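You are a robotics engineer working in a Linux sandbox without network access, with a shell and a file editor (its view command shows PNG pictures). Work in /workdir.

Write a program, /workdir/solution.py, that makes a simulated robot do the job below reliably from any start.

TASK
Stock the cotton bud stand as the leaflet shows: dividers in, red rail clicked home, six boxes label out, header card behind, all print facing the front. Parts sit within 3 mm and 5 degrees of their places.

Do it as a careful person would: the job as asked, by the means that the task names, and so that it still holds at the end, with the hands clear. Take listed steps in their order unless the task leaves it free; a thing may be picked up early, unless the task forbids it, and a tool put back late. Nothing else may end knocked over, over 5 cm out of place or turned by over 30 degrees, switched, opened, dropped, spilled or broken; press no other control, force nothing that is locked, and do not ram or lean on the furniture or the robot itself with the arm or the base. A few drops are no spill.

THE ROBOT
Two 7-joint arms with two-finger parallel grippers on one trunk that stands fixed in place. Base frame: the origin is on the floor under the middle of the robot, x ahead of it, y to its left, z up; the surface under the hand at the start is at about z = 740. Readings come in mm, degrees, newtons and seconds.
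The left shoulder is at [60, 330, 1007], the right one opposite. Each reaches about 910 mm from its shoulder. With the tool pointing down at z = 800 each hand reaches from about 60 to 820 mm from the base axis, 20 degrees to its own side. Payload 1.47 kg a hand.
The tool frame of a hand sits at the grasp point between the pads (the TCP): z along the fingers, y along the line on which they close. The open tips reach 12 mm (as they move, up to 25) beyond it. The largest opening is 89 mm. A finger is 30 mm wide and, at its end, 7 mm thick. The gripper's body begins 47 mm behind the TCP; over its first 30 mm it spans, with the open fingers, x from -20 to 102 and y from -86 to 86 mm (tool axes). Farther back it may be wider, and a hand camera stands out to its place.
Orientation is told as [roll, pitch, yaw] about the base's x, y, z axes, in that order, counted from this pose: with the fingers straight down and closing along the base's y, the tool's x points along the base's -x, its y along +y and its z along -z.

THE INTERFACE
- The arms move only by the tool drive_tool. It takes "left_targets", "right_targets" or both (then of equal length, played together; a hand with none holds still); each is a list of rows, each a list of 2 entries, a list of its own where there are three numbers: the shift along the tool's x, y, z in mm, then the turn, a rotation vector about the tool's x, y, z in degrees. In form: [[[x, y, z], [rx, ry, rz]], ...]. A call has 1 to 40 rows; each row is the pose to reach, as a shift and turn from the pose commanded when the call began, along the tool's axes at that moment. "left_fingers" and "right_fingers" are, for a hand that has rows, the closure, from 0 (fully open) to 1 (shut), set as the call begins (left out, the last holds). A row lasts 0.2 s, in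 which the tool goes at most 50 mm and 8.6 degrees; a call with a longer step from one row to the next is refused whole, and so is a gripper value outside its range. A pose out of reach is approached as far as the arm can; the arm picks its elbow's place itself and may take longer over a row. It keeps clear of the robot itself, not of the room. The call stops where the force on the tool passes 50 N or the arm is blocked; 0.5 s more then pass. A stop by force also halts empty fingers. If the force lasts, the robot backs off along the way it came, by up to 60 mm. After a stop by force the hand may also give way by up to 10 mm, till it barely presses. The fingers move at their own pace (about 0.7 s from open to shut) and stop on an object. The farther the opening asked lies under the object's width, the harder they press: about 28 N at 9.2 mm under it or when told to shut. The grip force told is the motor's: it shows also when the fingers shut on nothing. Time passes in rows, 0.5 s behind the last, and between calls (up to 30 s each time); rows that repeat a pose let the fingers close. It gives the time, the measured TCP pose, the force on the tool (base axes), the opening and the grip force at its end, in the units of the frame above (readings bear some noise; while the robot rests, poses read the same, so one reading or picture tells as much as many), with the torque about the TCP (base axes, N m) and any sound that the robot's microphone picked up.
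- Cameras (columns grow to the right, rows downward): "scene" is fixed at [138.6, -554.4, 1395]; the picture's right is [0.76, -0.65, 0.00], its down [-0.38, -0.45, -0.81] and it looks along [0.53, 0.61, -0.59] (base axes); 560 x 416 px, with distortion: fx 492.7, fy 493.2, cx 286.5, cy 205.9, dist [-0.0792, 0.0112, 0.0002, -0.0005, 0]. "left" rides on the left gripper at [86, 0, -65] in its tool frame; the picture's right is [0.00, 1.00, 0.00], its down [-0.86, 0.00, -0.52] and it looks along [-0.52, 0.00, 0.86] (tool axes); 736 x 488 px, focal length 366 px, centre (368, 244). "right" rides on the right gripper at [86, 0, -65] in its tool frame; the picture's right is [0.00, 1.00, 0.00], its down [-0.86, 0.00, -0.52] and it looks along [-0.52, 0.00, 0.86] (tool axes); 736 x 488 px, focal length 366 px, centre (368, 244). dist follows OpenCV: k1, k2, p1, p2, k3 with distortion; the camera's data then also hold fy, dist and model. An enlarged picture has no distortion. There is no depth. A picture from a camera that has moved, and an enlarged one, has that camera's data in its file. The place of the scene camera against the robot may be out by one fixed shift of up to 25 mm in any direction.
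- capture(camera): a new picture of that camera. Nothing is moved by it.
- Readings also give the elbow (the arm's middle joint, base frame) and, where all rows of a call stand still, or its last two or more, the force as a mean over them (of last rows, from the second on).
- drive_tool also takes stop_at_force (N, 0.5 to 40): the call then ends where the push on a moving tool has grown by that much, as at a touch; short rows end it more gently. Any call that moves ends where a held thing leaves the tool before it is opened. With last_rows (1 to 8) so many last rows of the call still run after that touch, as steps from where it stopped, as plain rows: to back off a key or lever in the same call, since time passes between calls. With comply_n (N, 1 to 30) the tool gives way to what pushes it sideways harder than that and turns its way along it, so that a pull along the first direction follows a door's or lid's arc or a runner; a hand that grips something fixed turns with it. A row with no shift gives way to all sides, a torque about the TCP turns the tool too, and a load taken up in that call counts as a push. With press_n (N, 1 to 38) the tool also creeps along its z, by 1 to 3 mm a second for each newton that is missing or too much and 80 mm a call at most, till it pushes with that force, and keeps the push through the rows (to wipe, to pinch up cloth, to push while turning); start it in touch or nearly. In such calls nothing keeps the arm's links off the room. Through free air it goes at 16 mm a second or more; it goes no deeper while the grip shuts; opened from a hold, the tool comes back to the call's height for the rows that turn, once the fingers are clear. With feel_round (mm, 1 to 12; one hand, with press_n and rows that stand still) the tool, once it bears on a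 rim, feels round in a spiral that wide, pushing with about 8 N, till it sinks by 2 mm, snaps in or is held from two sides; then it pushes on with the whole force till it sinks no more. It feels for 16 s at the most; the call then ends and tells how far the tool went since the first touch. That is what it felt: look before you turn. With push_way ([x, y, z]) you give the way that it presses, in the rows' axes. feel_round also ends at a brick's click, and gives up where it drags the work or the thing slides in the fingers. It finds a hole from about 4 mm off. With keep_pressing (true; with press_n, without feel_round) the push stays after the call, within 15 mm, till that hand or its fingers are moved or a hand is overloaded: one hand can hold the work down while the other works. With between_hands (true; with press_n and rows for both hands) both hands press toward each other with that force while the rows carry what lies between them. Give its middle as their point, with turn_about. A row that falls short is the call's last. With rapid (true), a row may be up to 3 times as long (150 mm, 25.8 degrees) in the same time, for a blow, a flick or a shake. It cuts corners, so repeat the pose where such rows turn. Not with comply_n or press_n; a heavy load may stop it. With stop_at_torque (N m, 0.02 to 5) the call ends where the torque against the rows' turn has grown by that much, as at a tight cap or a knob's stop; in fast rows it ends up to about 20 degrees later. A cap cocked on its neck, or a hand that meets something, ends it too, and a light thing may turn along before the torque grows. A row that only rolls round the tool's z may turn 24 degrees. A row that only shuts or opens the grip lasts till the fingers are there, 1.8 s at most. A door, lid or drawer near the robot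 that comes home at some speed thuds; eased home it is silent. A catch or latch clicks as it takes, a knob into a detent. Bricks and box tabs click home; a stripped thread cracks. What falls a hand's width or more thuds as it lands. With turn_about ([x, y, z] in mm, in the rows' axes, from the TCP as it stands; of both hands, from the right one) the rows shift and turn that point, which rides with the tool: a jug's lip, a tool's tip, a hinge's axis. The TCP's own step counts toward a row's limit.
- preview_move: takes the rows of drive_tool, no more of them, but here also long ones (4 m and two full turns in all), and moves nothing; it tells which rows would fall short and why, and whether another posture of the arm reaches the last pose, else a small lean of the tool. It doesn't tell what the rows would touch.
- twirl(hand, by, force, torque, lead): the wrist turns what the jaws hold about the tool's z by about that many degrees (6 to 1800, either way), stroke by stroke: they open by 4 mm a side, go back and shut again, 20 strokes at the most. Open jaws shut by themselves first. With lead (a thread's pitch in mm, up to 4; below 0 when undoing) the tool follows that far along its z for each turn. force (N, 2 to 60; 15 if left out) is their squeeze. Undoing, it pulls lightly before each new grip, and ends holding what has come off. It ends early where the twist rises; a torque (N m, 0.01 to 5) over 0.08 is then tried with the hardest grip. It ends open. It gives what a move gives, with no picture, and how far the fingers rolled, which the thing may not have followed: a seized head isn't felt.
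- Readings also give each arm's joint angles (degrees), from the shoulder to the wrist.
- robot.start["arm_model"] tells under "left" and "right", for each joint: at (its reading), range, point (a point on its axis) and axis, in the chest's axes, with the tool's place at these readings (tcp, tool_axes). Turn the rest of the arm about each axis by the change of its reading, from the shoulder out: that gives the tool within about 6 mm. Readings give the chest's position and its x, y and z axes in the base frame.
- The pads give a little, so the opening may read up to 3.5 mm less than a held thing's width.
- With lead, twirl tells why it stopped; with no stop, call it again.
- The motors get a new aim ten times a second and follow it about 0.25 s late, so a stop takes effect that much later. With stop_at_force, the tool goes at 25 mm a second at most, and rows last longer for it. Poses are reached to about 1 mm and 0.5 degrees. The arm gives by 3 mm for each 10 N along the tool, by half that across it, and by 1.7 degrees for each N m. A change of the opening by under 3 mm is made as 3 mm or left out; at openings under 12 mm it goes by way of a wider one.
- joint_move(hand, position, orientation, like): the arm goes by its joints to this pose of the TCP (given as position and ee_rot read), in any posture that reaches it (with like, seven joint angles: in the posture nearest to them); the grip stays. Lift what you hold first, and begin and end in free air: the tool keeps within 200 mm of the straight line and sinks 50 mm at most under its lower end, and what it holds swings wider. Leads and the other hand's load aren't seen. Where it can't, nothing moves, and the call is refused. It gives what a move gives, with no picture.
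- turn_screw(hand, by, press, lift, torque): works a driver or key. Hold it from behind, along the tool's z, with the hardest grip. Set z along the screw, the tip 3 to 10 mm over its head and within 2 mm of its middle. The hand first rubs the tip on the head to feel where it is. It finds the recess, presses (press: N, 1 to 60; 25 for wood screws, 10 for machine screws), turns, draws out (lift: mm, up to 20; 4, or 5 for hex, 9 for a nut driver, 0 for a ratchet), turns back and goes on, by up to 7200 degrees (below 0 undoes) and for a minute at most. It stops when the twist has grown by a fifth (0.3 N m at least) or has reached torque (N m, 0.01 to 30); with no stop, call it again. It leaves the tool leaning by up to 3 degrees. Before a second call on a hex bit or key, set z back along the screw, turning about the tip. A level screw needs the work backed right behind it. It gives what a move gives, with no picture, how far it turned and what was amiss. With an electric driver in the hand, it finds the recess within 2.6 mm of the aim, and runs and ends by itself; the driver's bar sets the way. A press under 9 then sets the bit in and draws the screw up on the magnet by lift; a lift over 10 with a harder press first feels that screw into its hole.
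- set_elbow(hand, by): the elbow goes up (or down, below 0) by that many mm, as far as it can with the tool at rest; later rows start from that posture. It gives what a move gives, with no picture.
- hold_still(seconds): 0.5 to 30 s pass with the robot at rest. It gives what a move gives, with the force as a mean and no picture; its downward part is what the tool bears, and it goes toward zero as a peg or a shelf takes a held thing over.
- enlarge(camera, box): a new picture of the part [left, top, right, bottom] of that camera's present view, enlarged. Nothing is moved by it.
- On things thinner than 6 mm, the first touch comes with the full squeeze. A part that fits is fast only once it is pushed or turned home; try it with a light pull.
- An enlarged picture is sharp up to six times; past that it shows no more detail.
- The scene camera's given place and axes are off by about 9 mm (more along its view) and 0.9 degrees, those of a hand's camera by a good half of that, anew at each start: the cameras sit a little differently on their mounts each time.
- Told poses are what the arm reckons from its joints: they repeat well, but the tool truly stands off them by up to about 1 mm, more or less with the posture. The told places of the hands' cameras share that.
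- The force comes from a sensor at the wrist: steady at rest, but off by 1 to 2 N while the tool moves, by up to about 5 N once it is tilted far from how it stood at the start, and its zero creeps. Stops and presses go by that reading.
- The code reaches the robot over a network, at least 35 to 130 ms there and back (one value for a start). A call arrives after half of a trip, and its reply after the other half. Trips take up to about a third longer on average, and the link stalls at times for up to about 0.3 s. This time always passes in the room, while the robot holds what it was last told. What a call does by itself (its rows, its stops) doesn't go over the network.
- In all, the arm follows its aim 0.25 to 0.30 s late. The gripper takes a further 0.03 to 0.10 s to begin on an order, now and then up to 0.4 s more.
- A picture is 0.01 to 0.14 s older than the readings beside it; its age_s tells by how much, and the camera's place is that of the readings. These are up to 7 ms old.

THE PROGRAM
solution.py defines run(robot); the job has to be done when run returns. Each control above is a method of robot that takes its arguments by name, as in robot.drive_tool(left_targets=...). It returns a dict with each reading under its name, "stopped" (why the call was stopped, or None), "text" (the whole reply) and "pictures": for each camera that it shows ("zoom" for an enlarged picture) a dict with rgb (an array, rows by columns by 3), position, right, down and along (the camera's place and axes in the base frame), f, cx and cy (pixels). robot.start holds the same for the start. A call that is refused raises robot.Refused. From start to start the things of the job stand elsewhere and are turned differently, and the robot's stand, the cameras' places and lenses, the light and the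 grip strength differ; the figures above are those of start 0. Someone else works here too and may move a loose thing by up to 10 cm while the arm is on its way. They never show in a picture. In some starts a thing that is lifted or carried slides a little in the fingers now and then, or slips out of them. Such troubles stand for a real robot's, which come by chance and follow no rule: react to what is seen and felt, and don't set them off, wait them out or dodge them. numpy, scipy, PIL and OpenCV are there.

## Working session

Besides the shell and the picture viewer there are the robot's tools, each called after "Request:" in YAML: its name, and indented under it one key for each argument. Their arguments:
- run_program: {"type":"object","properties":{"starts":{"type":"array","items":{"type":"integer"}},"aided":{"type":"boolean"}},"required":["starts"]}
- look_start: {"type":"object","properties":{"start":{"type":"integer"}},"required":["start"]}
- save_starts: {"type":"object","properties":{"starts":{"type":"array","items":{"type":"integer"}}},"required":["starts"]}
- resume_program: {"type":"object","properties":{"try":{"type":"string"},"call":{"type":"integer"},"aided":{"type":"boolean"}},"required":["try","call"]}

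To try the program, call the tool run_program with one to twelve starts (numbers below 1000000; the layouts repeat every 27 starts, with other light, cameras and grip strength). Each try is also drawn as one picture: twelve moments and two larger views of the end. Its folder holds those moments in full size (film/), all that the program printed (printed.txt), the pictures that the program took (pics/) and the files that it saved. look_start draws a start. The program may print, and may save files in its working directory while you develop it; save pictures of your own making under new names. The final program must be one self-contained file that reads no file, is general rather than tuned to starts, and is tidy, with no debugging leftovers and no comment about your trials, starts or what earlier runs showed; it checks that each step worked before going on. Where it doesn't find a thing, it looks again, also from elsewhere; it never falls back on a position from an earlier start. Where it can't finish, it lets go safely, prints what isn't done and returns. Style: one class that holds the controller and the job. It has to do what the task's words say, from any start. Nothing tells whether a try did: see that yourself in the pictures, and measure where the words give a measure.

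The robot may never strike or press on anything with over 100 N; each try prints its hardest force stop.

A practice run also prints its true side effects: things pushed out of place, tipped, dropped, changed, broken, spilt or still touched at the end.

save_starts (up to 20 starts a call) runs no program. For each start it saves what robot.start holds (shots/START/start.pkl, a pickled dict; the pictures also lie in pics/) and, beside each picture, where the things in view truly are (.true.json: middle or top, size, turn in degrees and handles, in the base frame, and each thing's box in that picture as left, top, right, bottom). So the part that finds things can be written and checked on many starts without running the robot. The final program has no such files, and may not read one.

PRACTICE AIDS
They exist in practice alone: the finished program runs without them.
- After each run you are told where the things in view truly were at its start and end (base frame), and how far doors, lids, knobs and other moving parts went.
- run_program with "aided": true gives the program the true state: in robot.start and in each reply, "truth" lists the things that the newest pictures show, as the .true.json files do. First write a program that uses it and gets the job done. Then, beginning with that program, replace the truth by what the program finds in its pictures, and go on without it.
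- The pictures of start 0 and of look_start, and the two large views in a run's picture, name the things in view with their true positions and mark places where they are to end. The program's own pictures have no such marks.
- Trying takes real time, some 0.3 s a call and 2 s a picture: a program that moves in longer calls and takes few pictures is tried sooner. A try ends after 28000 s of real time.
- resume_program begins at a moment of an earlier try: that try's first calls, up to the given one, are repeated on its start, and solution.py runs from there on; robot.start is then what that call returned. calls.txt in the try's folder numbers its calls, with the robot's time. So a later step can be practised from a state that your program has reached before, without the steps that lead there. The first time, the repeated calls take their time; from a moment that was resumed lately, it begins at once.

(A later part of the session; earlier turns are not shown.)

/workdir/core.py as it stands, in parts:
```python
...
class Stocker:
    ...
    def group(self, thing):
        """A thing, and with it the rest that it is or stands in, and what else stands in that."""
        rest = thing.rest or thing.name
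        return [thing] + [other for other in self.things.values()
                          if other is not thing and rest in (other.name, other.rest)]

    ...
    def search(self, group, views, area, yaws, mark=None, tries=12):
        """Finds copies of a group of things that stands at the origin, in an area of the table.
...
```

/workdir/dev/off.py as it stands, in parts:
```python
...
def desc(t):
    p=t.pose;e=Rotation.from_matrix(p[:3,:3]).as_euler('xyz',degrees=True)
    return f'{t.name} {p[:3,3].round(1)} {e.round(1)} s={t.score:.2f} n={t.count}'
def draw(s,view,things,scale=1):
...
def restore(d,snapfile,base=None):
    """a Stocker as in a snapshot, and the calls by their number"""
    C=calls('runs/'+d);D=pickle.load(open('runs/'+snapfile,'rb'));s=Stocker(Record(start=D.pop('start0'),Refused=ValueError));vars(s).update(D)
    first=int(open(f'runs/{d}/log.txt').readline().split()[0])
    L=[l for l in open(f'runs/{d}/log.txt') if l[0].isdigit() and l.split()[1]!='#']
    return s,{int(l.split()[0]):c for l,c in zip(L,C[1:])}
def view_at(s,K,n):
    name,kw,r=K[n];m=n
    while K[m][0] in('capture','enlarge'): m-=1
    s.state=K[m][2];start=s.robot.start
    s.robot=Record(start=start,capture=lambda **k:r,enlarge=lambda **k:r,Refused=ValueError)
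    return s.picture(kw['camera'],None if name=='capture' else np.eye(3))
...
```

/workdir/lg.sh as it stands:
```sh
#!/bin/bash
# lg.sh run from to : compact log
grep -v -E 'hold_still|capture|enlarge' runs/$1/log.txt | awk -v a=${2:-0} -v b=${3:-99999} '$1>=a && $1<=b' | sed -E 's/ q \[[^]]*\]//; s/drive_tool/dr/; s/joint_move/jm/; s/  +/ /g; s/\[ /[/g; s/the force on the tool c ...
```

```bash
cd /workdir && W=260 ./lg.sh 033_start3 150 200 | head -70; cat dev/chaos.py
```

```text
150 dr left t 275.1 [527.3, -53.3, 896.4] [-0.1, 3.6, 90.6] F [-0.4, 0.2, 0.2] w 0.0 23.3 
151 dr left t 277.0 [527.3, -53.5, 896.2] [-0.1, 3.6, 90.7] F [0.1, 0.5, 0.4] w 88.8 0.0 
152 jm left t 279.5 [497.8, -87.4, 991.7] [9.6, 5.7, -2.4] F [-0.2, 0.2, 0.1] w 88.8 0.0 
155 jm left t 283.3 [436.9, -131.1, 1010.2] [-12.8, -8.6, 69.3] F [-0.2, 0.1, 0.4] w 88.8 0.1 
158 jm left t 287.3 [393.6, -47.5, 1009.9] [13.2, -11.5, -28.8] F [-0.1, -0.1, 0.5] w 88.8 0.1 
161 jm left t 291.3 [426.6, -12.6, 1003.8] [-6.9, -2.8, 85.7] F [-0.6, 0.3, 0.2] w 88.8 0.0 
162 jm left t 294.1 [459.2, 21.8, 1003.7] [4.6, -0.9, -161.8] F [0.0, -0.2, 0.1] w 88.8 0.0 
163 jm left t 296.8 [493.0, 57.4, 1010.1] [-10.8, -8.8, -48.4] F [-0.4, 0.3, 0.5] w 88.8 0.1 
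166 jm left t 300.1 [585.4, 3.4, 1013.3] [-7.7, -3.1, -111.4] F [-0.5, 0.1, -0.2] w 88.8 0.1 
169 jm left t 303.3 [491.6, -79.8, 1034.0] [9.5, 19.7, -78.9] F [-0.1, 0.1, -0.1] w 88.8 0.1 
171 # fallen? [rail [532.1 -32.4 741.5] [89. -0.1 -82.5] s=0.72 n=1066]
171 # plan rail left 7.65 5.5 32 [-84.5 21.99 16. 90. -0. -0. ]
172 jm right t 313.7 [400.1, -330.0, 1159.6] [-0.2, -0.1, -179.8] F [0.0, 0.0, 0.1] w 88.4 0.1 
173 dr left t 315.3 [491.8, -79.7, 1034.5] [9.4, 19.6, -79.0] F [0.0, 0.4, 0.3] w 51.6 0.0 
174 jm left t 318.1 [524.5, -37.3, 912.0] [-10.1, 1.1, -175.8] F [-0.3, 0.1, 0.9] w 51.6 0.0 
175 jm left t 320.9 [506.0, 49.2, 807.2] [1.0, 0.3, 97.4] F [-0.1, 0.4, 0.7] w 51.6 0.0 
176 dr left t 322.0 [505.8, 49.4, 791.4] [1.0, 0.3, 97.5] F [-0.3, -0.1, 0.3] w 51.6 0.0 
178 # close look [rail [531.4 -31.9 742.3] [89.8 0. -82.4] s=0.93 n=63]
179 dr left t 324.2 [504.7, 49.2, 792.9] [0.1, 0.0, 97.5] F [0.0, 0.3, 0.4] w 51.6 0.1 
180 dr left t 325.9 [504.8, 49.4, 772.1] [0.2, 0.0, 97.5] F [-0.6, 0.5, 0.3] w 51.6 0.0 
181 dr left t 328.7 [504.9, 49.4, 768.5] [0.2, 0.0, 97.5] F [-0.3, 0.3, 1.0] w 51.6 0.6 stopped in row 11 (left hand): TOUCH
182 dr left t 329.7 [504.8, 49.5, 770.8] [0.1, 0.0, 97.5] F [-0.4, 0.1, 0.3] w 51.6 0.0 
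183 dr left t 330.9 [504.9, 49.4, 770.8] [0.1, 0.0, 97.5] F [-0.5, 0.2, 0.3] w 51.6 0.1 
184 dr left t 332.4 [504.6, 49.9, 791.9] [0.1, 0.0, 97.5] F [-0.2, 0.1, 0.0] w 51.6 0.0 
184 # Traceback (most recent call last):
186 dr left t 337.6 [504.3, 50.1, 851.7] [0.1, 0.0, 97.5] F [-0.2, 0.2, 0.4] w 51.6 0.1 
186 # plan rail left 7.62 5.5 32 [-84.5 21.99 16. 90. -0. -0. ]
187 dr left t 339.1 [504.3, 50.1, 851.5] [0.1, 0.0, 97.5] F [-0.4, 0.3, 0.4] w 51.6 0.1 
188 jm left t 340.1 [504.1, 49.9, 808.0] [0.2, -0.1, 97.5] F [-0.4, 0.4, 0.7] w 51.6 0.1 
189 dr left t 341.1 [504.4, 49.7, 792.1] [0.2, 0.0, 97.5] F [-0.2, 0.3, 0.6] w 51.6 0.1 
191 # close look [rail [531.6 -31.5 742.4] [89.9 -0. -82.4] s=0.93 n=63]
192 dr left t 343.3 [504.4, 49.7, 792.3] [0.1, 0.0, 97.5] F [-0.2, 0.5, 0.5] w 51.6 0.1 
193 dr left t 345.0 [504.9, 50.1, 772.4] [0.2, 0.0, 97.5] F [-0.5, 0.0, 0.5] w 51.6 0.1 
194 dr left t 347.8 [505.0, 50.3, 768.6] [0.2, 0.0, 97.5] F [-0.6, 0.6, 1.0] w 51.6 0.1 stopped in row 11 (left hand): TOUCH
195 dr left t 348.8 [504.8, 50.2, 770.8] [0.1, 0.0, 97.5] F [-0.1, 0.3, 0.2] w 51.6 0.1 
196 dr left t 350.0 [504.9, 50.2, 770.7] [0.1, 0.0, 97.5] F [-0.4, 0.3, 0.2] w 51.6 0.1 
197 dr left t 351.5 [504.4, 50.3, 791.8] [0.1, 0.0, 97.5] F [-0.2, 0.1, 0.1] w 51.6 0.0 
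197 # Traceback (most recent call last):
199 dr left t 356.6 [503.9, 49.5, 851.2] [0.1, 0.0, 97.5] F [-0.4, 0.1, 0.3] w 51.6 0.0 
199 # plan rail right 7.7 5.5 32 [-84.5 21.99 16. 90. -0. -0. ]
200 jm left t 359.0 [400.1, 329.9, 1160.0] [-0.1, 0.0, 180.0] F [-0.2, -0.2, 0.2] w 51.6 0.1 
PLANS = {0: [0, 2], 1: [3, 5, 7], 2: [1, 4, 9], 3: [2, 6, 8]}
class Chaos(Dev):
    """practice only: lets parts fall on their way"""
    def pass_along(s, hand, route):
        i = sum(slot.sits is not None for slot in s.slots)
        if not (s.holds(hand) and route and i in s.todo): return super().pass_along(hand, route)
        s.todo.remove(i)
        way = [p for a, b in zip(route.out.way, route.out.way[1:]) for p in between(a, b, 15, 6)] + route.tools[1:]
        back = route.into.way[::-1]; way += [p for a, b in zip(back, back[1:]) for p in between(a, b, 15, 6)]
        k = s.rng.integers(1, len(way) + 1); held = s.held
        s.play(hand, way[:k]); s.held = None
        s.play(hand, (way[k:] + way[-1:] * 3)[:3], opening=held.grasp.width + 8)
        s.note('DROP', held.part, k, len(way)); s.held = held; s.fingers(hand, 0)
def run(robot):
    s = begin(robot, Chaos)
    if not RESUME:
        s.rng = np.random.default_rng(int(abs(s.robot.start['pictures']['scene']['f']) * 1000))
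        s.todo = list(PLANS[CHOICE if CHOICE is not None else int(s.rng.integers(4))]); print('drops', s.todo)
    try: s.work()
    finally: print('cpu', round(time.process_time()), 'calls', s.robot.n)
CHOICE = None
```

```bash
cd /workdir && export OMP_NUM_THREADS=1 OPENBLAS_NUM_THREADS=1 && cat > t.py <<'E'
from dev.off import *
import glob
d='033_start3'
sn=sorted(int(f.split('snap')[1][:-4]) for f in glob.glob(f'runs/{d}/snap*.pkl'))
print(sn)
s,K=restore(d,f'{d}/snap186.pkl')
for t in s.things.values(): print(desc(t))
for t in K[178][2]['truth']: print(t['name'],t['centre'],t.get('size'),t.get('turn'), {k:v for k,v in t.items() if k not in('name','centre','size','turn','box')})
ims=[]
for n in (171,178):
    v=view_at(s,K,n)
    ims.append(cv2.resize(draw(s,v,[t for t in s.things.values() if t.kind in('rail','rail rest','stand')],2),(1104,732)))
cv2.imwrite('o.png',np.vstack(ims))
print(K[181][2]['text'])
E
python t.py
```

```text
[0, 47, 82, 136, 150, 186, 199, 214, 228, 241, 256]
stand [633.6 -50.1 740. ] [  0.1   0.  -89. ] s=0.98 n=2976
leaflet [873.3 -63.2 740.2] [ -0.1  -0.1 -89. ] s=0.86 n=184
box 1 [800.4 217.2 740.7] [ 0.  -0.1 31.7] s=0.88 n=796
box 2 [475.5 215.7 740.6] [ -0.1   0.1 -83.1] s=0.87 n=414
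box 3 [563.2 228.  740.7] [-0.1 -0.1 72.3] s=0.86 n=527
box 4 [ 695.9 -298.7  740.4] [   0.    -0.  -109.1] s=0.85 n=671
box 5 [ 502.9 -301.4  740.7] [ 0.2 -0.  64.3] s=0.84 n=485
box 6 [ 606.4 -354.2  740.4] [ -0.1   0.  -85.6] s=0.77 n=494
rail rest [459.4 -37.1 739.5] [  0.1  -0.  -81.3] s=0.84 n=275
rail [531.4 -31.9 742.3] [ 89.8   0.  -82.4] s=0.00 n=0
card rest [679.9 384.4 739.8] [ 0.1  0.  15.8] s=0.70 n=273
card [779.3 433.  771.7] [ -1.  -15.3  15.7] s=0.84 n=134
divider rest [ 742.1 -439.3  740.1] [ -0.    0.1 -29.6] s=0.81 n=252
cotton bud stand [633.0, -50.0, 780.0] [349.0, 161.0, 80.0] None {'yaw': -89.0, 'tilt': 0, 'foot_top_z': [740.0, 820.0]}
lane divider [629.0, 7.0, 799.0] [127.0, 4.0, 105.0] None {'yaw': 1.0, 'tilt': 0, 'foot_top_z': [746.0, 851.0]}
lane divider [633.0, -108.0, 799.0] [127.0, 4.0, 105.0] None {'yaw': 1.0, 'tilt': 0, 'foot_top_z': [746.0, 851.0]}
header card [754.0, 428.0, 863.0] [200.0, 4.0, 190.0] None {'yaw': 16.0, 'tilt': 15, 'foot_top_z': [746.0, 980.0]}
new bud box [476.0, 215.0, 778.0] [107.0, 43.0, 76.0] None {'yaw': -83.0, 'tilt': 0, 'foot_top_z': [740.0, 816.0]}
new bud box [563.0, 227.0, 778.0] [107.0, 43.0, 76.0] None {'yaw': 72.0, 'tilt': 0, 'foot_top_z': [740.0, 816.0]}
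new bud box [800.0, 216.0, 778.0] [107.0, 43.0, 76.0] None {'yaw': 31.0, 'tilt': 0, 'foot_top_z': [740.0, 816.0]}
new bud box [503.0, -302.0, 778.0] [107.0, 43.0, 76.0] None {'yaw': 64.0, 'tilt': 0, 'foot_top_z': [740.0, 816.0]}
new bud box [606.0, -354.0, 778.0] [107.0, 43.0, 76.0] None {'yaw': -86.0, 'tilt': 0, 'foot_top_z': [740.0, 816.0]}
new bud box [695.0, -299.0, 778.0] [107.0, 43.0, 76.0] None {'yaw': -109.0, 'tilt': 0, 'foot_top_z': [740.0, 816.0]}
price rail [515.0, -35.0, 743.0] [338.0, 6.0, 32.0] None {'yaw': -82.0, 'tilt': 90, 'foot_top_z': [740.0, 746.0]}
rail rest [459.0, -37.0, 747.0] [360.0, 40.0, 14.0] None {'yaw': -81.0, 'tilt': 0, 'foot_top_z': [740.0, 754.0]}
leaflet [871.0, -62.0, 873.0] [420.0, 193.0, 265.0] None {'yaw': -89.0, 'tilt': 0, 'foot_top_z': [740.0, 1005.0]}
card rest [680.0, 384.0, 755.0] [220.0, 75.0, 30.0] None {'yaw': 16.0, 'tilt': 0, 'foot_top_z': [740.0, 770.0]}
time_s: 328.7
left_position: [504.9, 49.4, 768.5]
left_ee_rot: [0.2, 0.0, 97.5]
left_wrist_force: [-0.3, 0.3, 1.0]
left_ft_torque: [-0.04, 0.02, 0.0]
left_grip_width: 51.6
left_grip_force: 0.6
left_joint angles: [31.9, 27.6, 0.3, 115.3, 0.0, 37.2, -50.3]
left_elbow: [214.9, 233.1, 1242.0]
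right_position: [400.1, -330.0, 1159.7]
right_ee_rot: [-0.2, -0.1, -179.9]
right_wrist_force: [-0.1, -0.3, 0.0]
right_ft_torque: [0.06, -0.01, -0.01]
right_grip_width: 88.4
right_grip_force: 0.2
right_joint angles: [0.7, -23.5, -0.6, 108.0, 0.0, 95.6, 0.0]
right_elbow: [-9.0, -330.9, 1297.0]
left joints allow a turn about the tool's z of: [160.0, -260.0]
chest position: [0.1, -0.1, 1006.9]
chest axes: [[1.0, 0.0, 0.0], [0.0, 1.0, 0.0], [0.0, 0.0, 1.0]]
stopped in row 11 (left hand): the force on the tool changed by as much as was asked; the commanded pose now lies on the row's line, as far along as the tool got
```

View /workdir/o.png

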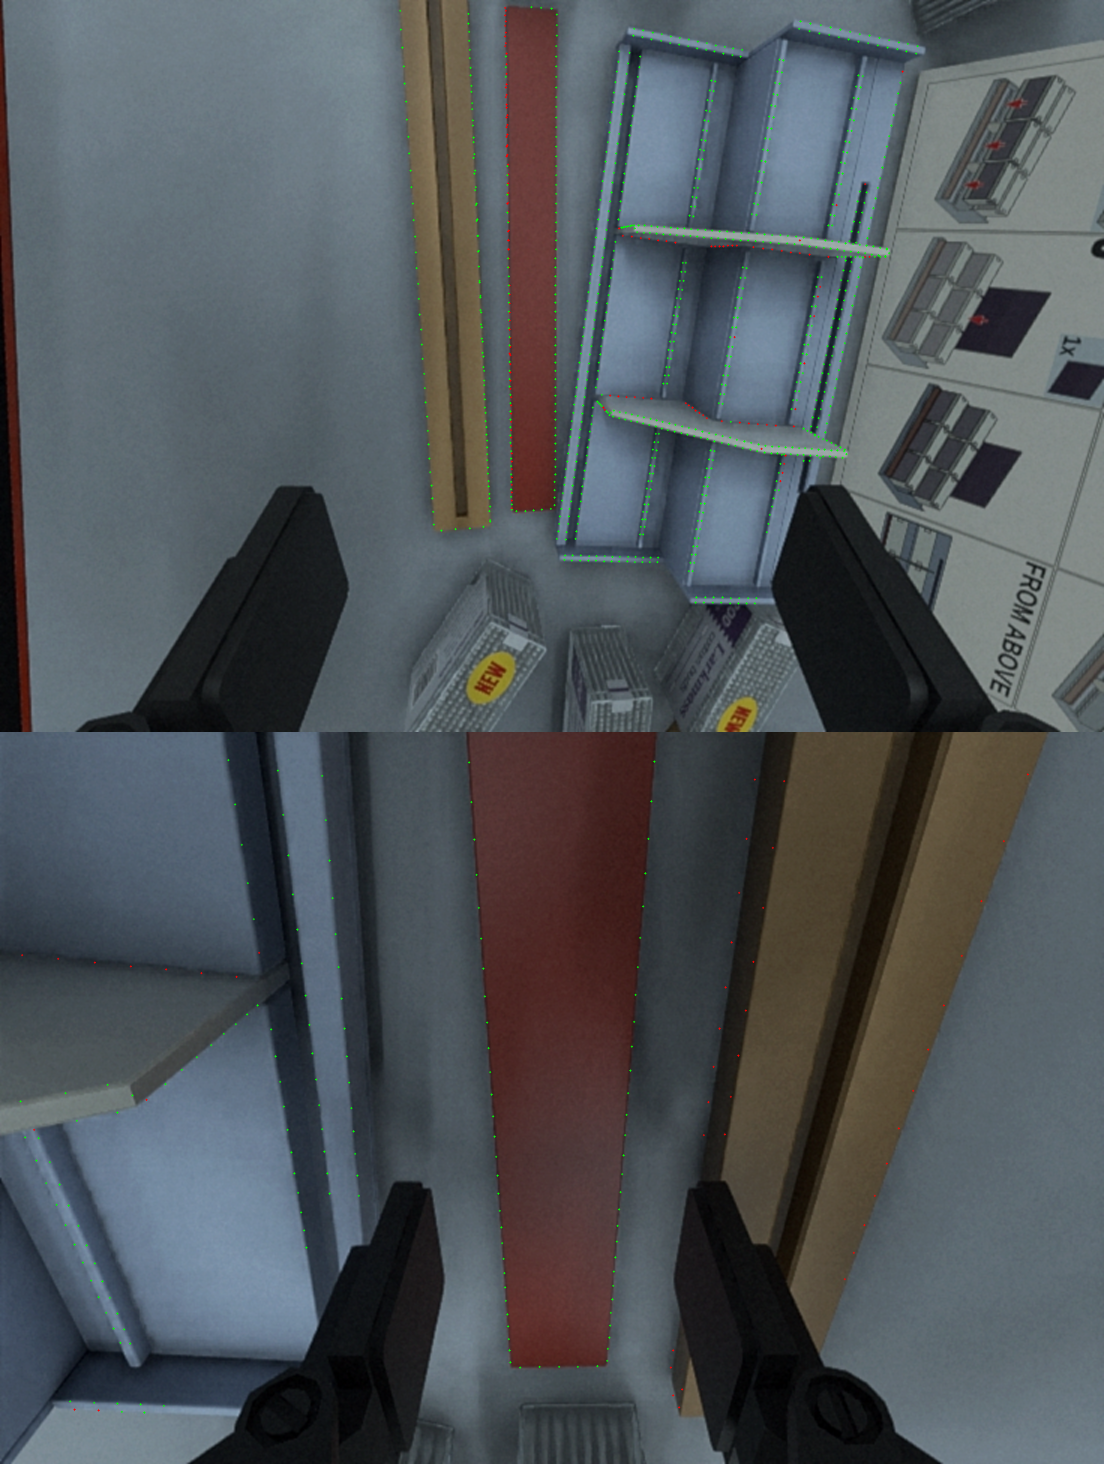

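```bash
cd /workdir && for d in 033_start1 033_start16 033_start2 033_start8; do echo == $d; grep -n -E '# plan .* (3\.5|5\.5) ' runs/$d/log.txt | head; done; n=$(grep -m1 -E '# plan .* (3\.5|5\.5) ' runs/033_start1/log.txt | cut -d' ' -f1); W=200 ./lg.sh 033_start1 $n $((n+50)) | head -60; cat t4.py; cat dev/mock.py
```

```text
== 033_start1
100:83 # plan right divider right 9.91 3.5 77 [-33.81 -14.6   32.11 -89.16 -14.44 -14.44]
== 033_start16
== 033_start2
== 033_start8
83 # fallen? [right divider [600. -82. 759.1] [-92.2 -14.1 14.9] s=0.91 n=935]
83 # plan right divider right 9.91 3.5 77 [-33.81 -14.6 32.11 -89.16 -14.44 -14.44]
84 jm left t 172.7 [399.7, 330.1, 1160.4] [0.1, 0.1, 179.9] F [0.2, 0.2, 0.0] w 88.8 0.1 
85 dr right t 174.0 [636.2, -72.9, 1037.6] [13.3, 11.5, -14.9] F [-1.0, -0.7, 0.8] w 88.8 0.0 
86 jm right t 176.4 [632.8, -73.4, 906.3] [4.4, 3.4, -88.0] F [0.0, -0.7, 0.5] w 88.8 0.0 
87 jm right t 178.8 [550.7, -60.4, 804.5] [6.5, 12.8, -146.2] F [0.4, -0.8, 0.9] w 88.8 0.1 
88 dr right t 179.9 [550.7, -60.3, 788.5] [6.5, 12.7, -146.2] F [0.8, -1.4, 0.6] w 88.8 0.1 
90 # close look [right divider [600.3 -81.8 759.4] [-92.1 -14. 14.9] s=0.94 n=83]
91 dr right t 182.1 [550.7, -60.3, 788.7] [6.5, 12.7, -146.1] F [0.8, -1.4, 0.7] w 88.8 0.0 
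92 dr right t 183.8 [554.9, -59.8, 772.0] [6.5, 12.7, -146.2] F [0.9, -1.1, 0.5] w 88.8 0.0 
93 dr right t 189.3 [558.1, -59.6, 760.8] [6.4, 12.7, -146.2] F [0.9, -1.3, 1.5] w 88.8 0.2 stopped in row 24 (right hand): TOUCH
94 dr right t 190.6 [556.9, -59.0, 765.1] [6.5, 12.8, -146.1] F [0.6, -1.2, 0.4] w 88.8 0.0 
95 dr right t 192.0 [556.7, -59.1, 765.2] [6.6, 12.7, -146.1] F [0.6, -1.4, 0.6] w 77.6 27.6 
96 dr right t 194.1 [557.3, -59.8, 795.6] [6.5, 12.7, -146.2] F [1.0, -1.2, -0.4] w 77.6 27.8 
96 # hand over [-33.81 -14.6 32.11 -89.16 -14.44 -14.44] [14.79 0. 95.84 178.46 0. 23.49]
97 dr left t 195.8 [399.9, 330.2, 1160.3] [0.2, 0.1, -180.0] F [-0.5, 0.4, 0.1] w 24.0 0.0 
98 dr right t 197.1 [557.0, -59.9, 827.5] [6.5, 12.7, -146.1] F [1.1, -0.9, 0.3] w 77.6 27.7 
99 dr right t 200.4 [462.1, -27.9, 1056.6] [-34.7, 30.6, -164.4] F [-1.1, -2.5, 2.7] w 77.6 27.5 
100 jm left t 201.9 [443.0, 159.1, 1151.2] [28.1, 20.1, 172.9] F [-0.3, 0.2, 0.6] w 24.0 0.0 
101 jm left t 203.3 [457.1, 93.8, 1149.8] [54.0, 28.9, -167.4] F [0.1, 0.3, 0.4] w 24.0 0.1 
104 # measured [stand [670.6 46.7 740. ] [0.1 0. -83.8] s=0.99 n=2944] [right divider [504.9 -41.5 1036.8] [-48.8 -18.7 -0.1] s=0.93 n=165] [0.08 0.98 0.1 -0.19 0.23 0.46]
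105 dr left t 206.2 [458.3, 96.7, 1148.5] [53.8, 28.3, -167.5] F [0.1, 0.1, 0.3] w 24.0 0.1 
106 dr left t 211.5 [498.3, 30.3, 1101.3] [53.8, 28.3, -167.5] F [-0.1, 0.2, 0.1] w 24.0 0.1 
107 dr left t 212.9 [498.3, 30.4, 1101.3] [53.7, 28.3, -167.6] F [0.1, 0.2, 0.2] w 4.0 26.0 
108 dr right t 214.4 [462.2, -27.6, 1056.7] [-34.6, 30.6, -164.3] F [-1.5, -2.5, 3.1] w 88.8 0.1 
109 dr right t 215.9 [457.6, -39.0, 1069.0] [-34.6, 30.7, -164.3] F [-1.6, -2.6, 3.0] w 88.8 0.0 
110 dr right t 217.0 [458.0, -37.8, 1084.8] [-34.6, 30.7, -164.3] F [-1.4, -2.2, 3.2] w 88.8 0.1 
111 jm right t 219.1 [400.5, -330.2, 1160.4] [0.0, 0.3, -179.9] F [0.0, -0.5, 0.1] w 88.8 0.0 
112 dr left t 222.4 [686.4, -9.5, 930.8] [0.1, 15.2, -173.8] F [0.0, 0.5, 0.0] w 4.0 26.0 
113 jm right t 225.9 [511.7, -196.5, 1074.0] [14.5, -24.3, 39.4] F [-0.6, -1.4, 2.2] w 88.8 0.0 
116 # stand 14 [stand [670.5 46.4 740.3] [-0.1 -0. -83.8] s=0.94 n=1214] [-0.07 0.72 -0.31 0.05 0.09 0.02]
116 # measured [stand [670.5 46.4 740.3] [-0.1 -0. -83.8] s=0.99 n=2944] [right divider [672. -11. 834.4] [-0.1 0.1 6.3] s=0.95 n=150] [0.27 0.01 0.57 -0.03 0.21 0.16]
117 dr left t 228.7 [686.3, -9.3, 929.7] [0.1, 15.1, -173.8] F [-0.1, 0.1, 0.0] w 4.0 25.9 
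118 dr left t 230.8 [685.5, -9.9, 904.0] [0.1, 15.1, -173.8] F [-0.2, 0.1, 0.5] w 4.0 25.9 
121 # stand 14 [stand [670.7 46.7 740.1] [-0. 0. -83.8] s=0.96 n=1140] [0.19 0.5 -0.13 0.03 0.07 0. ]
121 # measured [stand [670.7 46.7 740.1] [-0. -0. -83.8] s=0.99 n=2944] [right divider [671.7 -11.4 809. ] [-0.1 0.1 6.3] s=0.94 n=146] [0.16 0.08 -0.05 0.04 0.05 -0.04]
122 dr left t 233.6 [685.6, -9.8, 904.3] [0.1, 15.1, -173.8] F [0.0, 0.1, 0.2] w 4.0 25.8 
123 dr left t 234.5 [686.5, -9.5, 904.2] [0.1, 15.1, -173.8] F [0.2, 0.3, 0.2] w 4.0 25.8 
124 dr left t 235.3 [685.7, -8.8, 904.2] [0.1, 15.2, -173.8] F [-0.1, -0.1, 0.3] w 4.0 25.3 
125 dr left t 236.2 [685.8, -10.3, 903.7] [0.1, 15.1, -173.8] F [0.0, 0.5, 0.3] w 4.0 25.6 
126 dr left t 237.1 [685.8, -8.4, 905.0] [0.1, 15.2, -173.8] F [-0.2, 0.4, 0.2] w 4.0 25.6 
127 dr left t 245.2 [685.9, -9.5, 850.3] [0.1, 15.1, -173.8] F [0.0, 0.0, 0.3] w 4.0 25.4 
128 dr left t 247.0 [689.0, -8.9, 850.5] [0.2, 15.1, -173.8] F [0.0, -1.6, 0.4] w 4.0 25.7 
129 dr left t 248.9 [689.6, -8.9, 842.1] [0.2, 15.2, -173.8] F [0.6, -0.7, 2.1] w 4.0 25.7 
130 dr left t 250.3 [689.8, -9.0, 842.1] [0.1, 15.2, -173.8] F [0.0, -0.3, 1.2] w 4.0 25.8 stopped in row 3 (left hand): TOUCH
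130 # stopped 0.65 [0.56 -0.02 0.66 -0.08 0.04 0.11]
131 dr left t 251.8 [689.8, -9.0, 842.1] [0.1, 15.2, -173.8] F [0.2, 0.2, 0.4] w 18.0 0.1 
132 dr left t 254.6 [677.1, -9.9, 888.3] [0.1, 15.2, -173.8] F [0.0, 0.3, 0.1] w 18.0 0.1 
from dev.mock import *
for i in map(int,sys.argv[1:]):
    f=drops()[i];s,V,p,T=drop(f)
    try: p.pose=pickle.load(open(f'/tmp/pose{i}.pkl','rb'));s.lay(p,p.pose)
    except FileNotFoundError:
        s.lay(p,p.pose);p.lost=True;s.sort_out(p,V);pickle.dump(p.pose,open(f'/tmp/pose{i}.pkl','wb'))
    s.slots=[Record(**dict(vars(a),part=b.part,sits=b.sits)) for a,b in zip(s.places(),s.slots)]
    s.things={k:t for k,t in s.things.items() if t is p or t.kind!='box' or p.kind!='box'}
    s.things.pop("left divider",0) if i==6 else 0
    out=mock(s);t0=time.time();slot=next(sl for sl in s.slots if sl.kind==p.kind and sl.sits is None);s.setbacks=3
    try: s.fill(slot)
    except RuntimeError as e: out.append(f'FAIL {e}')
    print(i,f't{time.time()-t0:.0f}',' | '.join(out),flush=True)
"""planning-only stand-in: hands jump, parts go where planned"""
from dev.off import *
def put_hand(s,hand,pose,joints,width):
    s.state=dict(s.state);s.state[hand+'_position']=pose[:3,3].tolist();s.state[hand+'_ee_rot']=Rotation.from_matrix(pose[:3,:3]@TOOL_DOWN).as_euler('xyz',degrees=True).tolist()
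    s.state[hand+'_joint angles']=np.degrees(joints).tolist();s.state[hand+'_grip_width']=width;s.aimed[hand]=pose
    if s.holds(hand): s.held.part.pose=pose@inv(s.held.grasp.tool)
def g2s(g): return f'w{g.width}d{g.depth:.0f}@{g.tool[:3,3].round().astype(int).tolist()}z{g.tool[:3,2].round(1).tolist()}'.replace(' ','')
def mock(s):
    out=[]
    for h in HANDS: put_hand(s,h,*s.home(h),88)
    def go(hand,goal,posture):
        around=s.obstacles(hand);r=s.route(s.traveller(hand),goal,posture,around)
        if r is None:
            r=s.route(s.traveller(hand),*s.home(hand),around)
            if r is None: raise RuntimeError('no route home')
            put_hand(s,hand,*s.home(hand),s.opening(hand));r=s.route(s.traveller(hand),goal,posture,around);out.append('(via home)')
            if r is None: raise RuntimeError('no route')
        put_hand(s,hand,goal,posture,s.opening(hand))
    def lift(plan):
        h=plan.hand;(s.go_home if plan.part.astray else s.watch)(OTHER[h]);s.state[h+'_grip_width']=plan.take.opening;go(h,plan.take.tools[0],plan.take.posture)
        s.held=Record(hand=h,part=plan.part,grasp=plan.grasp);plan.part.rest=None
        put_hand(s,h,plan.take.tools[-1],s.follow(h,plan.take.posture,plan.take.tools,s.obstacles(h,arm=False)),plan.grasp.width);out.append(f'take {h[0]} {plan.part.name} {g2s(plan.grasp)} c{plan.cost:.1f}')
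    def set_down(put=None):
        h,part=s.held.hand,s.held.part;put=(put and s.way_for_held([put.way])) or s.way_for_held(s.spots(part))
        if put is None: raise RuntimeError('no spot')
        go(h,put.tools[0],put.posture);s.held=None;s.lay(part,put.way.poses[-1]);out.append(f'down {part.pose[:3,3].round()} up{part.pose[2,:3].round(1)}');put_hand(s,h,*s.home(h),88)
    def insert(slot):
        put=s.way_in(slot);h=s.held.hand;go(h,put.tools[0],put.posture);out.append('IN '+h[0]);slot.part=s.things.pop(s.held.part.name);slot.sits=slot.place;s.held=None;s.restock();put_hand(s,h,*s.home(h),88)
    def pinch(h,part,grasp,take):
        s.held=Record(hand=h,part=part,grasp=grasp);put_hand(s,h,take.tools[1],s.solve(h,take.tools[1],s.joints(h)),grasp.width);out.append(f'over {h[0]} {g2s(grasp)}')
    def let_go(held,o):
        p=s.tool(held.hand)@shift(z=-held.grasp.depth-14);put_hand(s,held.hand,p,s.solve(held.hand,p,s.joints(held.hand)),o)
    def fingers(h,o): s.state[h+'_grip_width']=o
    def slide_card(): s.things['card'].pose=s.things['card rest'].pose@shift(10,20,6.8)@turn(Y,-14.5)@shift(100);out.append('slide')
    def draw_stand():
        stand=s.things['stand'];first=stand.pose;around=joined([(t.model,t.pose) for t in s.things.values() if t is not stand])
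        if s.card_stretch(stand.pose)>=WRIST_REACH-11:
            while s.card_stretch(stand.pose)>WRIST_REACH-16 and clearance(SHAPES['stand'],[stand.pose],around)>6 and gap(stand.pose,first)[0]<38: stand.pose=stand.pose@turn(Z,.5,208*X)
            out.append(f'DRAW {gap(stand.pose,first)[0]:.0f} {s.card_stretch(stand.pose):.0f}')
    no=lambda *a,**k:None
    vars(s).update(go_home=lambda h:put_hand(s,h,*s.home(h),s.opening(h)),travel=go,lift=lift,set_down=set_down,insert=insert,pinch=pinch,let_go=let_go,fingers=fingers,settle=no,regard=no,picture=no,move=no,slide_card=slide_card,draw_stand=draw_stand)
    return out
```

```bash
cd /workdir && grep -l 'held thing left' runs/*/log.txt; grep -h -B0 'Setback' runs/02[3-9]*/printed.txt runs/030*/printed.txt runs/032*/printed.txt | sort | uniq -c; for d in runs/029* runs/030* runs/032*; do echo == $d $(grep -c '# measured' $d/log.txt); grep '# measured' $d/log.txt | python -c "
import sys,re
for l in sys.stdin:
    m=re.search(r'\] \[([a-z0-9 ]+?) \[.*n=\d+\] \[(.*)\]',l)
    v=list(map(float,m.group(2).split()))
    if max(map(abs,v[:3]))>3.5: print('   ',l.split()[0],m.group(1),v)
"; done
```

```text
runs/023_start0/log.txt
runs/024_start0/log.txt
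runs/031_start21/log.txt
runs/032_start12/log.txt
runs/032_start22/log.txt
      5 --
      5 Setback: not all boxes are to be seen.
      1 Setback: the box 3 is not where it was.
      1 Setback: the box 5 is not where it was.
      5 Setback: the card cannot be brought to its place as it is held.
      1 Setback: the card does not sit in its place.
      4 Setback: the card is not to be found.
      1 Setback: the fingers did not close on the box 3.
      1 Setback: the leaflet is not to be seen.
== runs/029_start1 23
    115 left divider [4.43, 0.01, 1.21, -0.11, 0.21, 0.08]
== runs/029_start14 10
== runs/029_start2 13
    204 box 4 [-5.31, 0.11, -2.22, -0.01, 0.34, 0.15]
    212 box 4 [4.98, -0.1, 2.32, -0.03, -0.17, -0.12]
== runs/029_start3 7
    117 left divider [4.06, 0.79, 1.12, 0.42, 0.04, 0.14]
== runs/029_start5 2
== runs/029_start8 0
== runs/030_start3 19
    378 box 1 [-1.19, -0.03, -14.02, -0.01, -0.14, -0.2]
    406 card [-3.89, 1.56, -1.22, 0.47, 1.44, -0.05]
== runs/030_start5 18
    196 box 1 [-0.01, -0.09, -5.95, -0.14, -0.02, -0.03]
    220 box 5 [-0.03, -0.16, -4.47, -0.12, -0.17, -0.09]
== runs/032_start11 14
    376 card [-3.54, 0.51, -1.37, 0.11, 1.6, -0.24]
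== runs/032_start12 14
    120 left divider [4.11, 0.37, 1.09, 0.21, 0.06, 0.06]
== runs/032_start13 16
    385 card [-4.64, 2.17, -5.96, 0.66, 1.93, 0.04]
== runs/032_start15 14
== runs/032_start18 0
== runs/032_start22 15
    169 rail [10.68, 0.03, 1.36, 0.06, -3.69, -0.03]
== runs/032_start33 14
    110 left divider [3.75, 0.28, 1.35, 0.17, 0.23, 0.13]
== runs/032_start48 14
    293 box 2 [-0.14, -0.03, -5.61, -0.11, 0.19, 0.16]
    411 card [-11.93, 1.07, -5.87, 0.29, 4.53, 0.04]
```

```bash
cd /workdir && for d in 023_start0 024_start0 031_start21 032_start12 032_start22; do echo == $d; W=250 ./lg.sh $d | grep -B3 -A2 'held thing left' | cut -c1-250; done; cat runs/032_start12/printed.txt
```

```text
== 023_start0
134 dr right t 270.0 [463.5, 113.1, 786.3] [0.3, 0.1, -82.4] F [0.3, 0.2, 0.1] w 6.1 26.8 
135 dr right t 271.7 [462.8, 112.9, 807.1] [0.2, 0.1, -82.4] F [0.3, -0.4, -0.7] w 6.1 27.2 
136 dr right t 273.0 [463.0, 113.0, 836.9] [0.2, 0.1, -82.4] F [0.2, -0.5, -0.6] w 6.1 27.0 
137 jm right t 274.8 [538.2, 91.9, 867.4] [0.0, -3.7, -92.6] F [0.0, -0.1, 0.0] w 0.0 22.4 stopped (right hand): the held thing left the tool; the commanded pose 
== 024_start0
133 dr right t 268.3 [462.8, 113.3, 786.0] [0.0, -0.2, -82.4] F [0.2, -0.1, 0.1] w 25.5 0.2 
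134 dr right t 269.9 [462.8, 113.4, 786.3] [0.0, -0.2, -82.4] F [0.1, -0.1, 0.2] w 6.1 26.9 
135 dr right t 271.6 [462.8, 113.1, 807.3] [0.0, -0.2, -82.4] F [0.4, -0.1, -0.1] w 5.1 1.3 
136 dr right t 272.5 [462.5, 112.8, 814.0] [-0.1, -0.2, -82.4] F [-0.1, -0.4, -0.4] w 0.0 22.5 stopped in row 1 (right hand): the held thing left the tool; the comma 
== 031_start21
267 dr right t 479.5 [721.4, -282.7, 797.3] [0.0, 0.2, -142.8] F [0.3, -0.2, 0.0] w 64.8 0.0 
268 dr right t 481.2 [721.4, -282.7, 797.7] [0.0, 0.2, -142.8] F [0.0, -0.5, -0.2] w 42.9 16.8 
269 dr right t 482.4 [721.4, -282.3, 812.0] [0.0, 0.2, -142.8] F [0.1, -0.3, -1.1] w 42.9 16.7 
270 dr right t 485.5 [708.9, -251.3, 895.0] [-1.0, 0.1, 175.7] F [0.8, -0.4, 0.0] w 38.3 0.1 stopped in row 12 (right hand): the held thing left the tool; the comm 
270 # Traceback (most recent call last):
272 dr right t 490.6 [708.9, -251.3, 954.5] [-1.0, 0.1, 175.8] F [0.2, -0.4, -0.3] w 38.3 0.1 
== 032_start12
320 # close look [box 3 [776.7 -116. 740.6] [-0.2 -0. -84.5] s=0.92 n=190]
321 dr right t 605.6 [767.3, -125.5, 860.9] [-10.1, 0.3, 95.6] F [-0.8, 0.2, 0.2] w 65.3 0.0 
322 dr right t 609.5 [777.9, -124.7, 798.1] [-10.2, -0.1, 95.6] F [-0.8, 0.0, 0.0] w 65.3 0.0 
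323 dr right t 610.9 [777.6, -124.9, 798.5] [-9.9, -0.1, 95.6] F [-0.8, 0.0, -0.3] w 46.4 0.6 stopped in row 3 (right hand): the held thing left the tool; the comma 
324 dr right t 612.1 [777.6, -124.9, 798.8] [-9.9, -0.1, 95.6] F [-1.0, 0.2, 0.5] w 43.2 2.0 
325 dr right t 613.6 [777.5, -124.9, 798.9] [-9.9, -0.1, 95.6] F [-0.8, -0.1, -0.1] w 42.8 17.4 
== 032_start22
334 # close look [box 3 [793.1 -160.6 740.6] [-0.2 0. -63.4] s=0.90 n=190]
335 dr right t 585.6 [779.6, -157.9, 861.6] [-10.2, -0.1, 116.7] F [-0.7, 0.3, -0.3] w 64.8 0.1 
336 dr right t 589.6 [789.5, -152.2, 798.1] [-10.2, -0.1, 116.8] F [-0.3, 0.3, -0.3] w 64.8 0.1 
337 dr right t 591.1 [789.3, -152.1, 797.5] [-10.0, -0.1, 116.7] F [-0.1, 0.1, -0.4] w 46.7 0.5 stopped in row 2 (right hand): the held thing left the tool; the comma 
338 dr right t 592.3 [789.3, -152.2, 798.0] [-10.0, -0.1, 116.7] F [-0.5, -0.2, 0.6] w 43.1 1.2 
339 dr right t 593.7 [789.2, -152.2, 798.0] [-10.0, -0.1, 116.7] F [-0.3, 0.0, -0.4] w 42.8 16.6 
The stand is stocked.
cpu 122 calls 402
```

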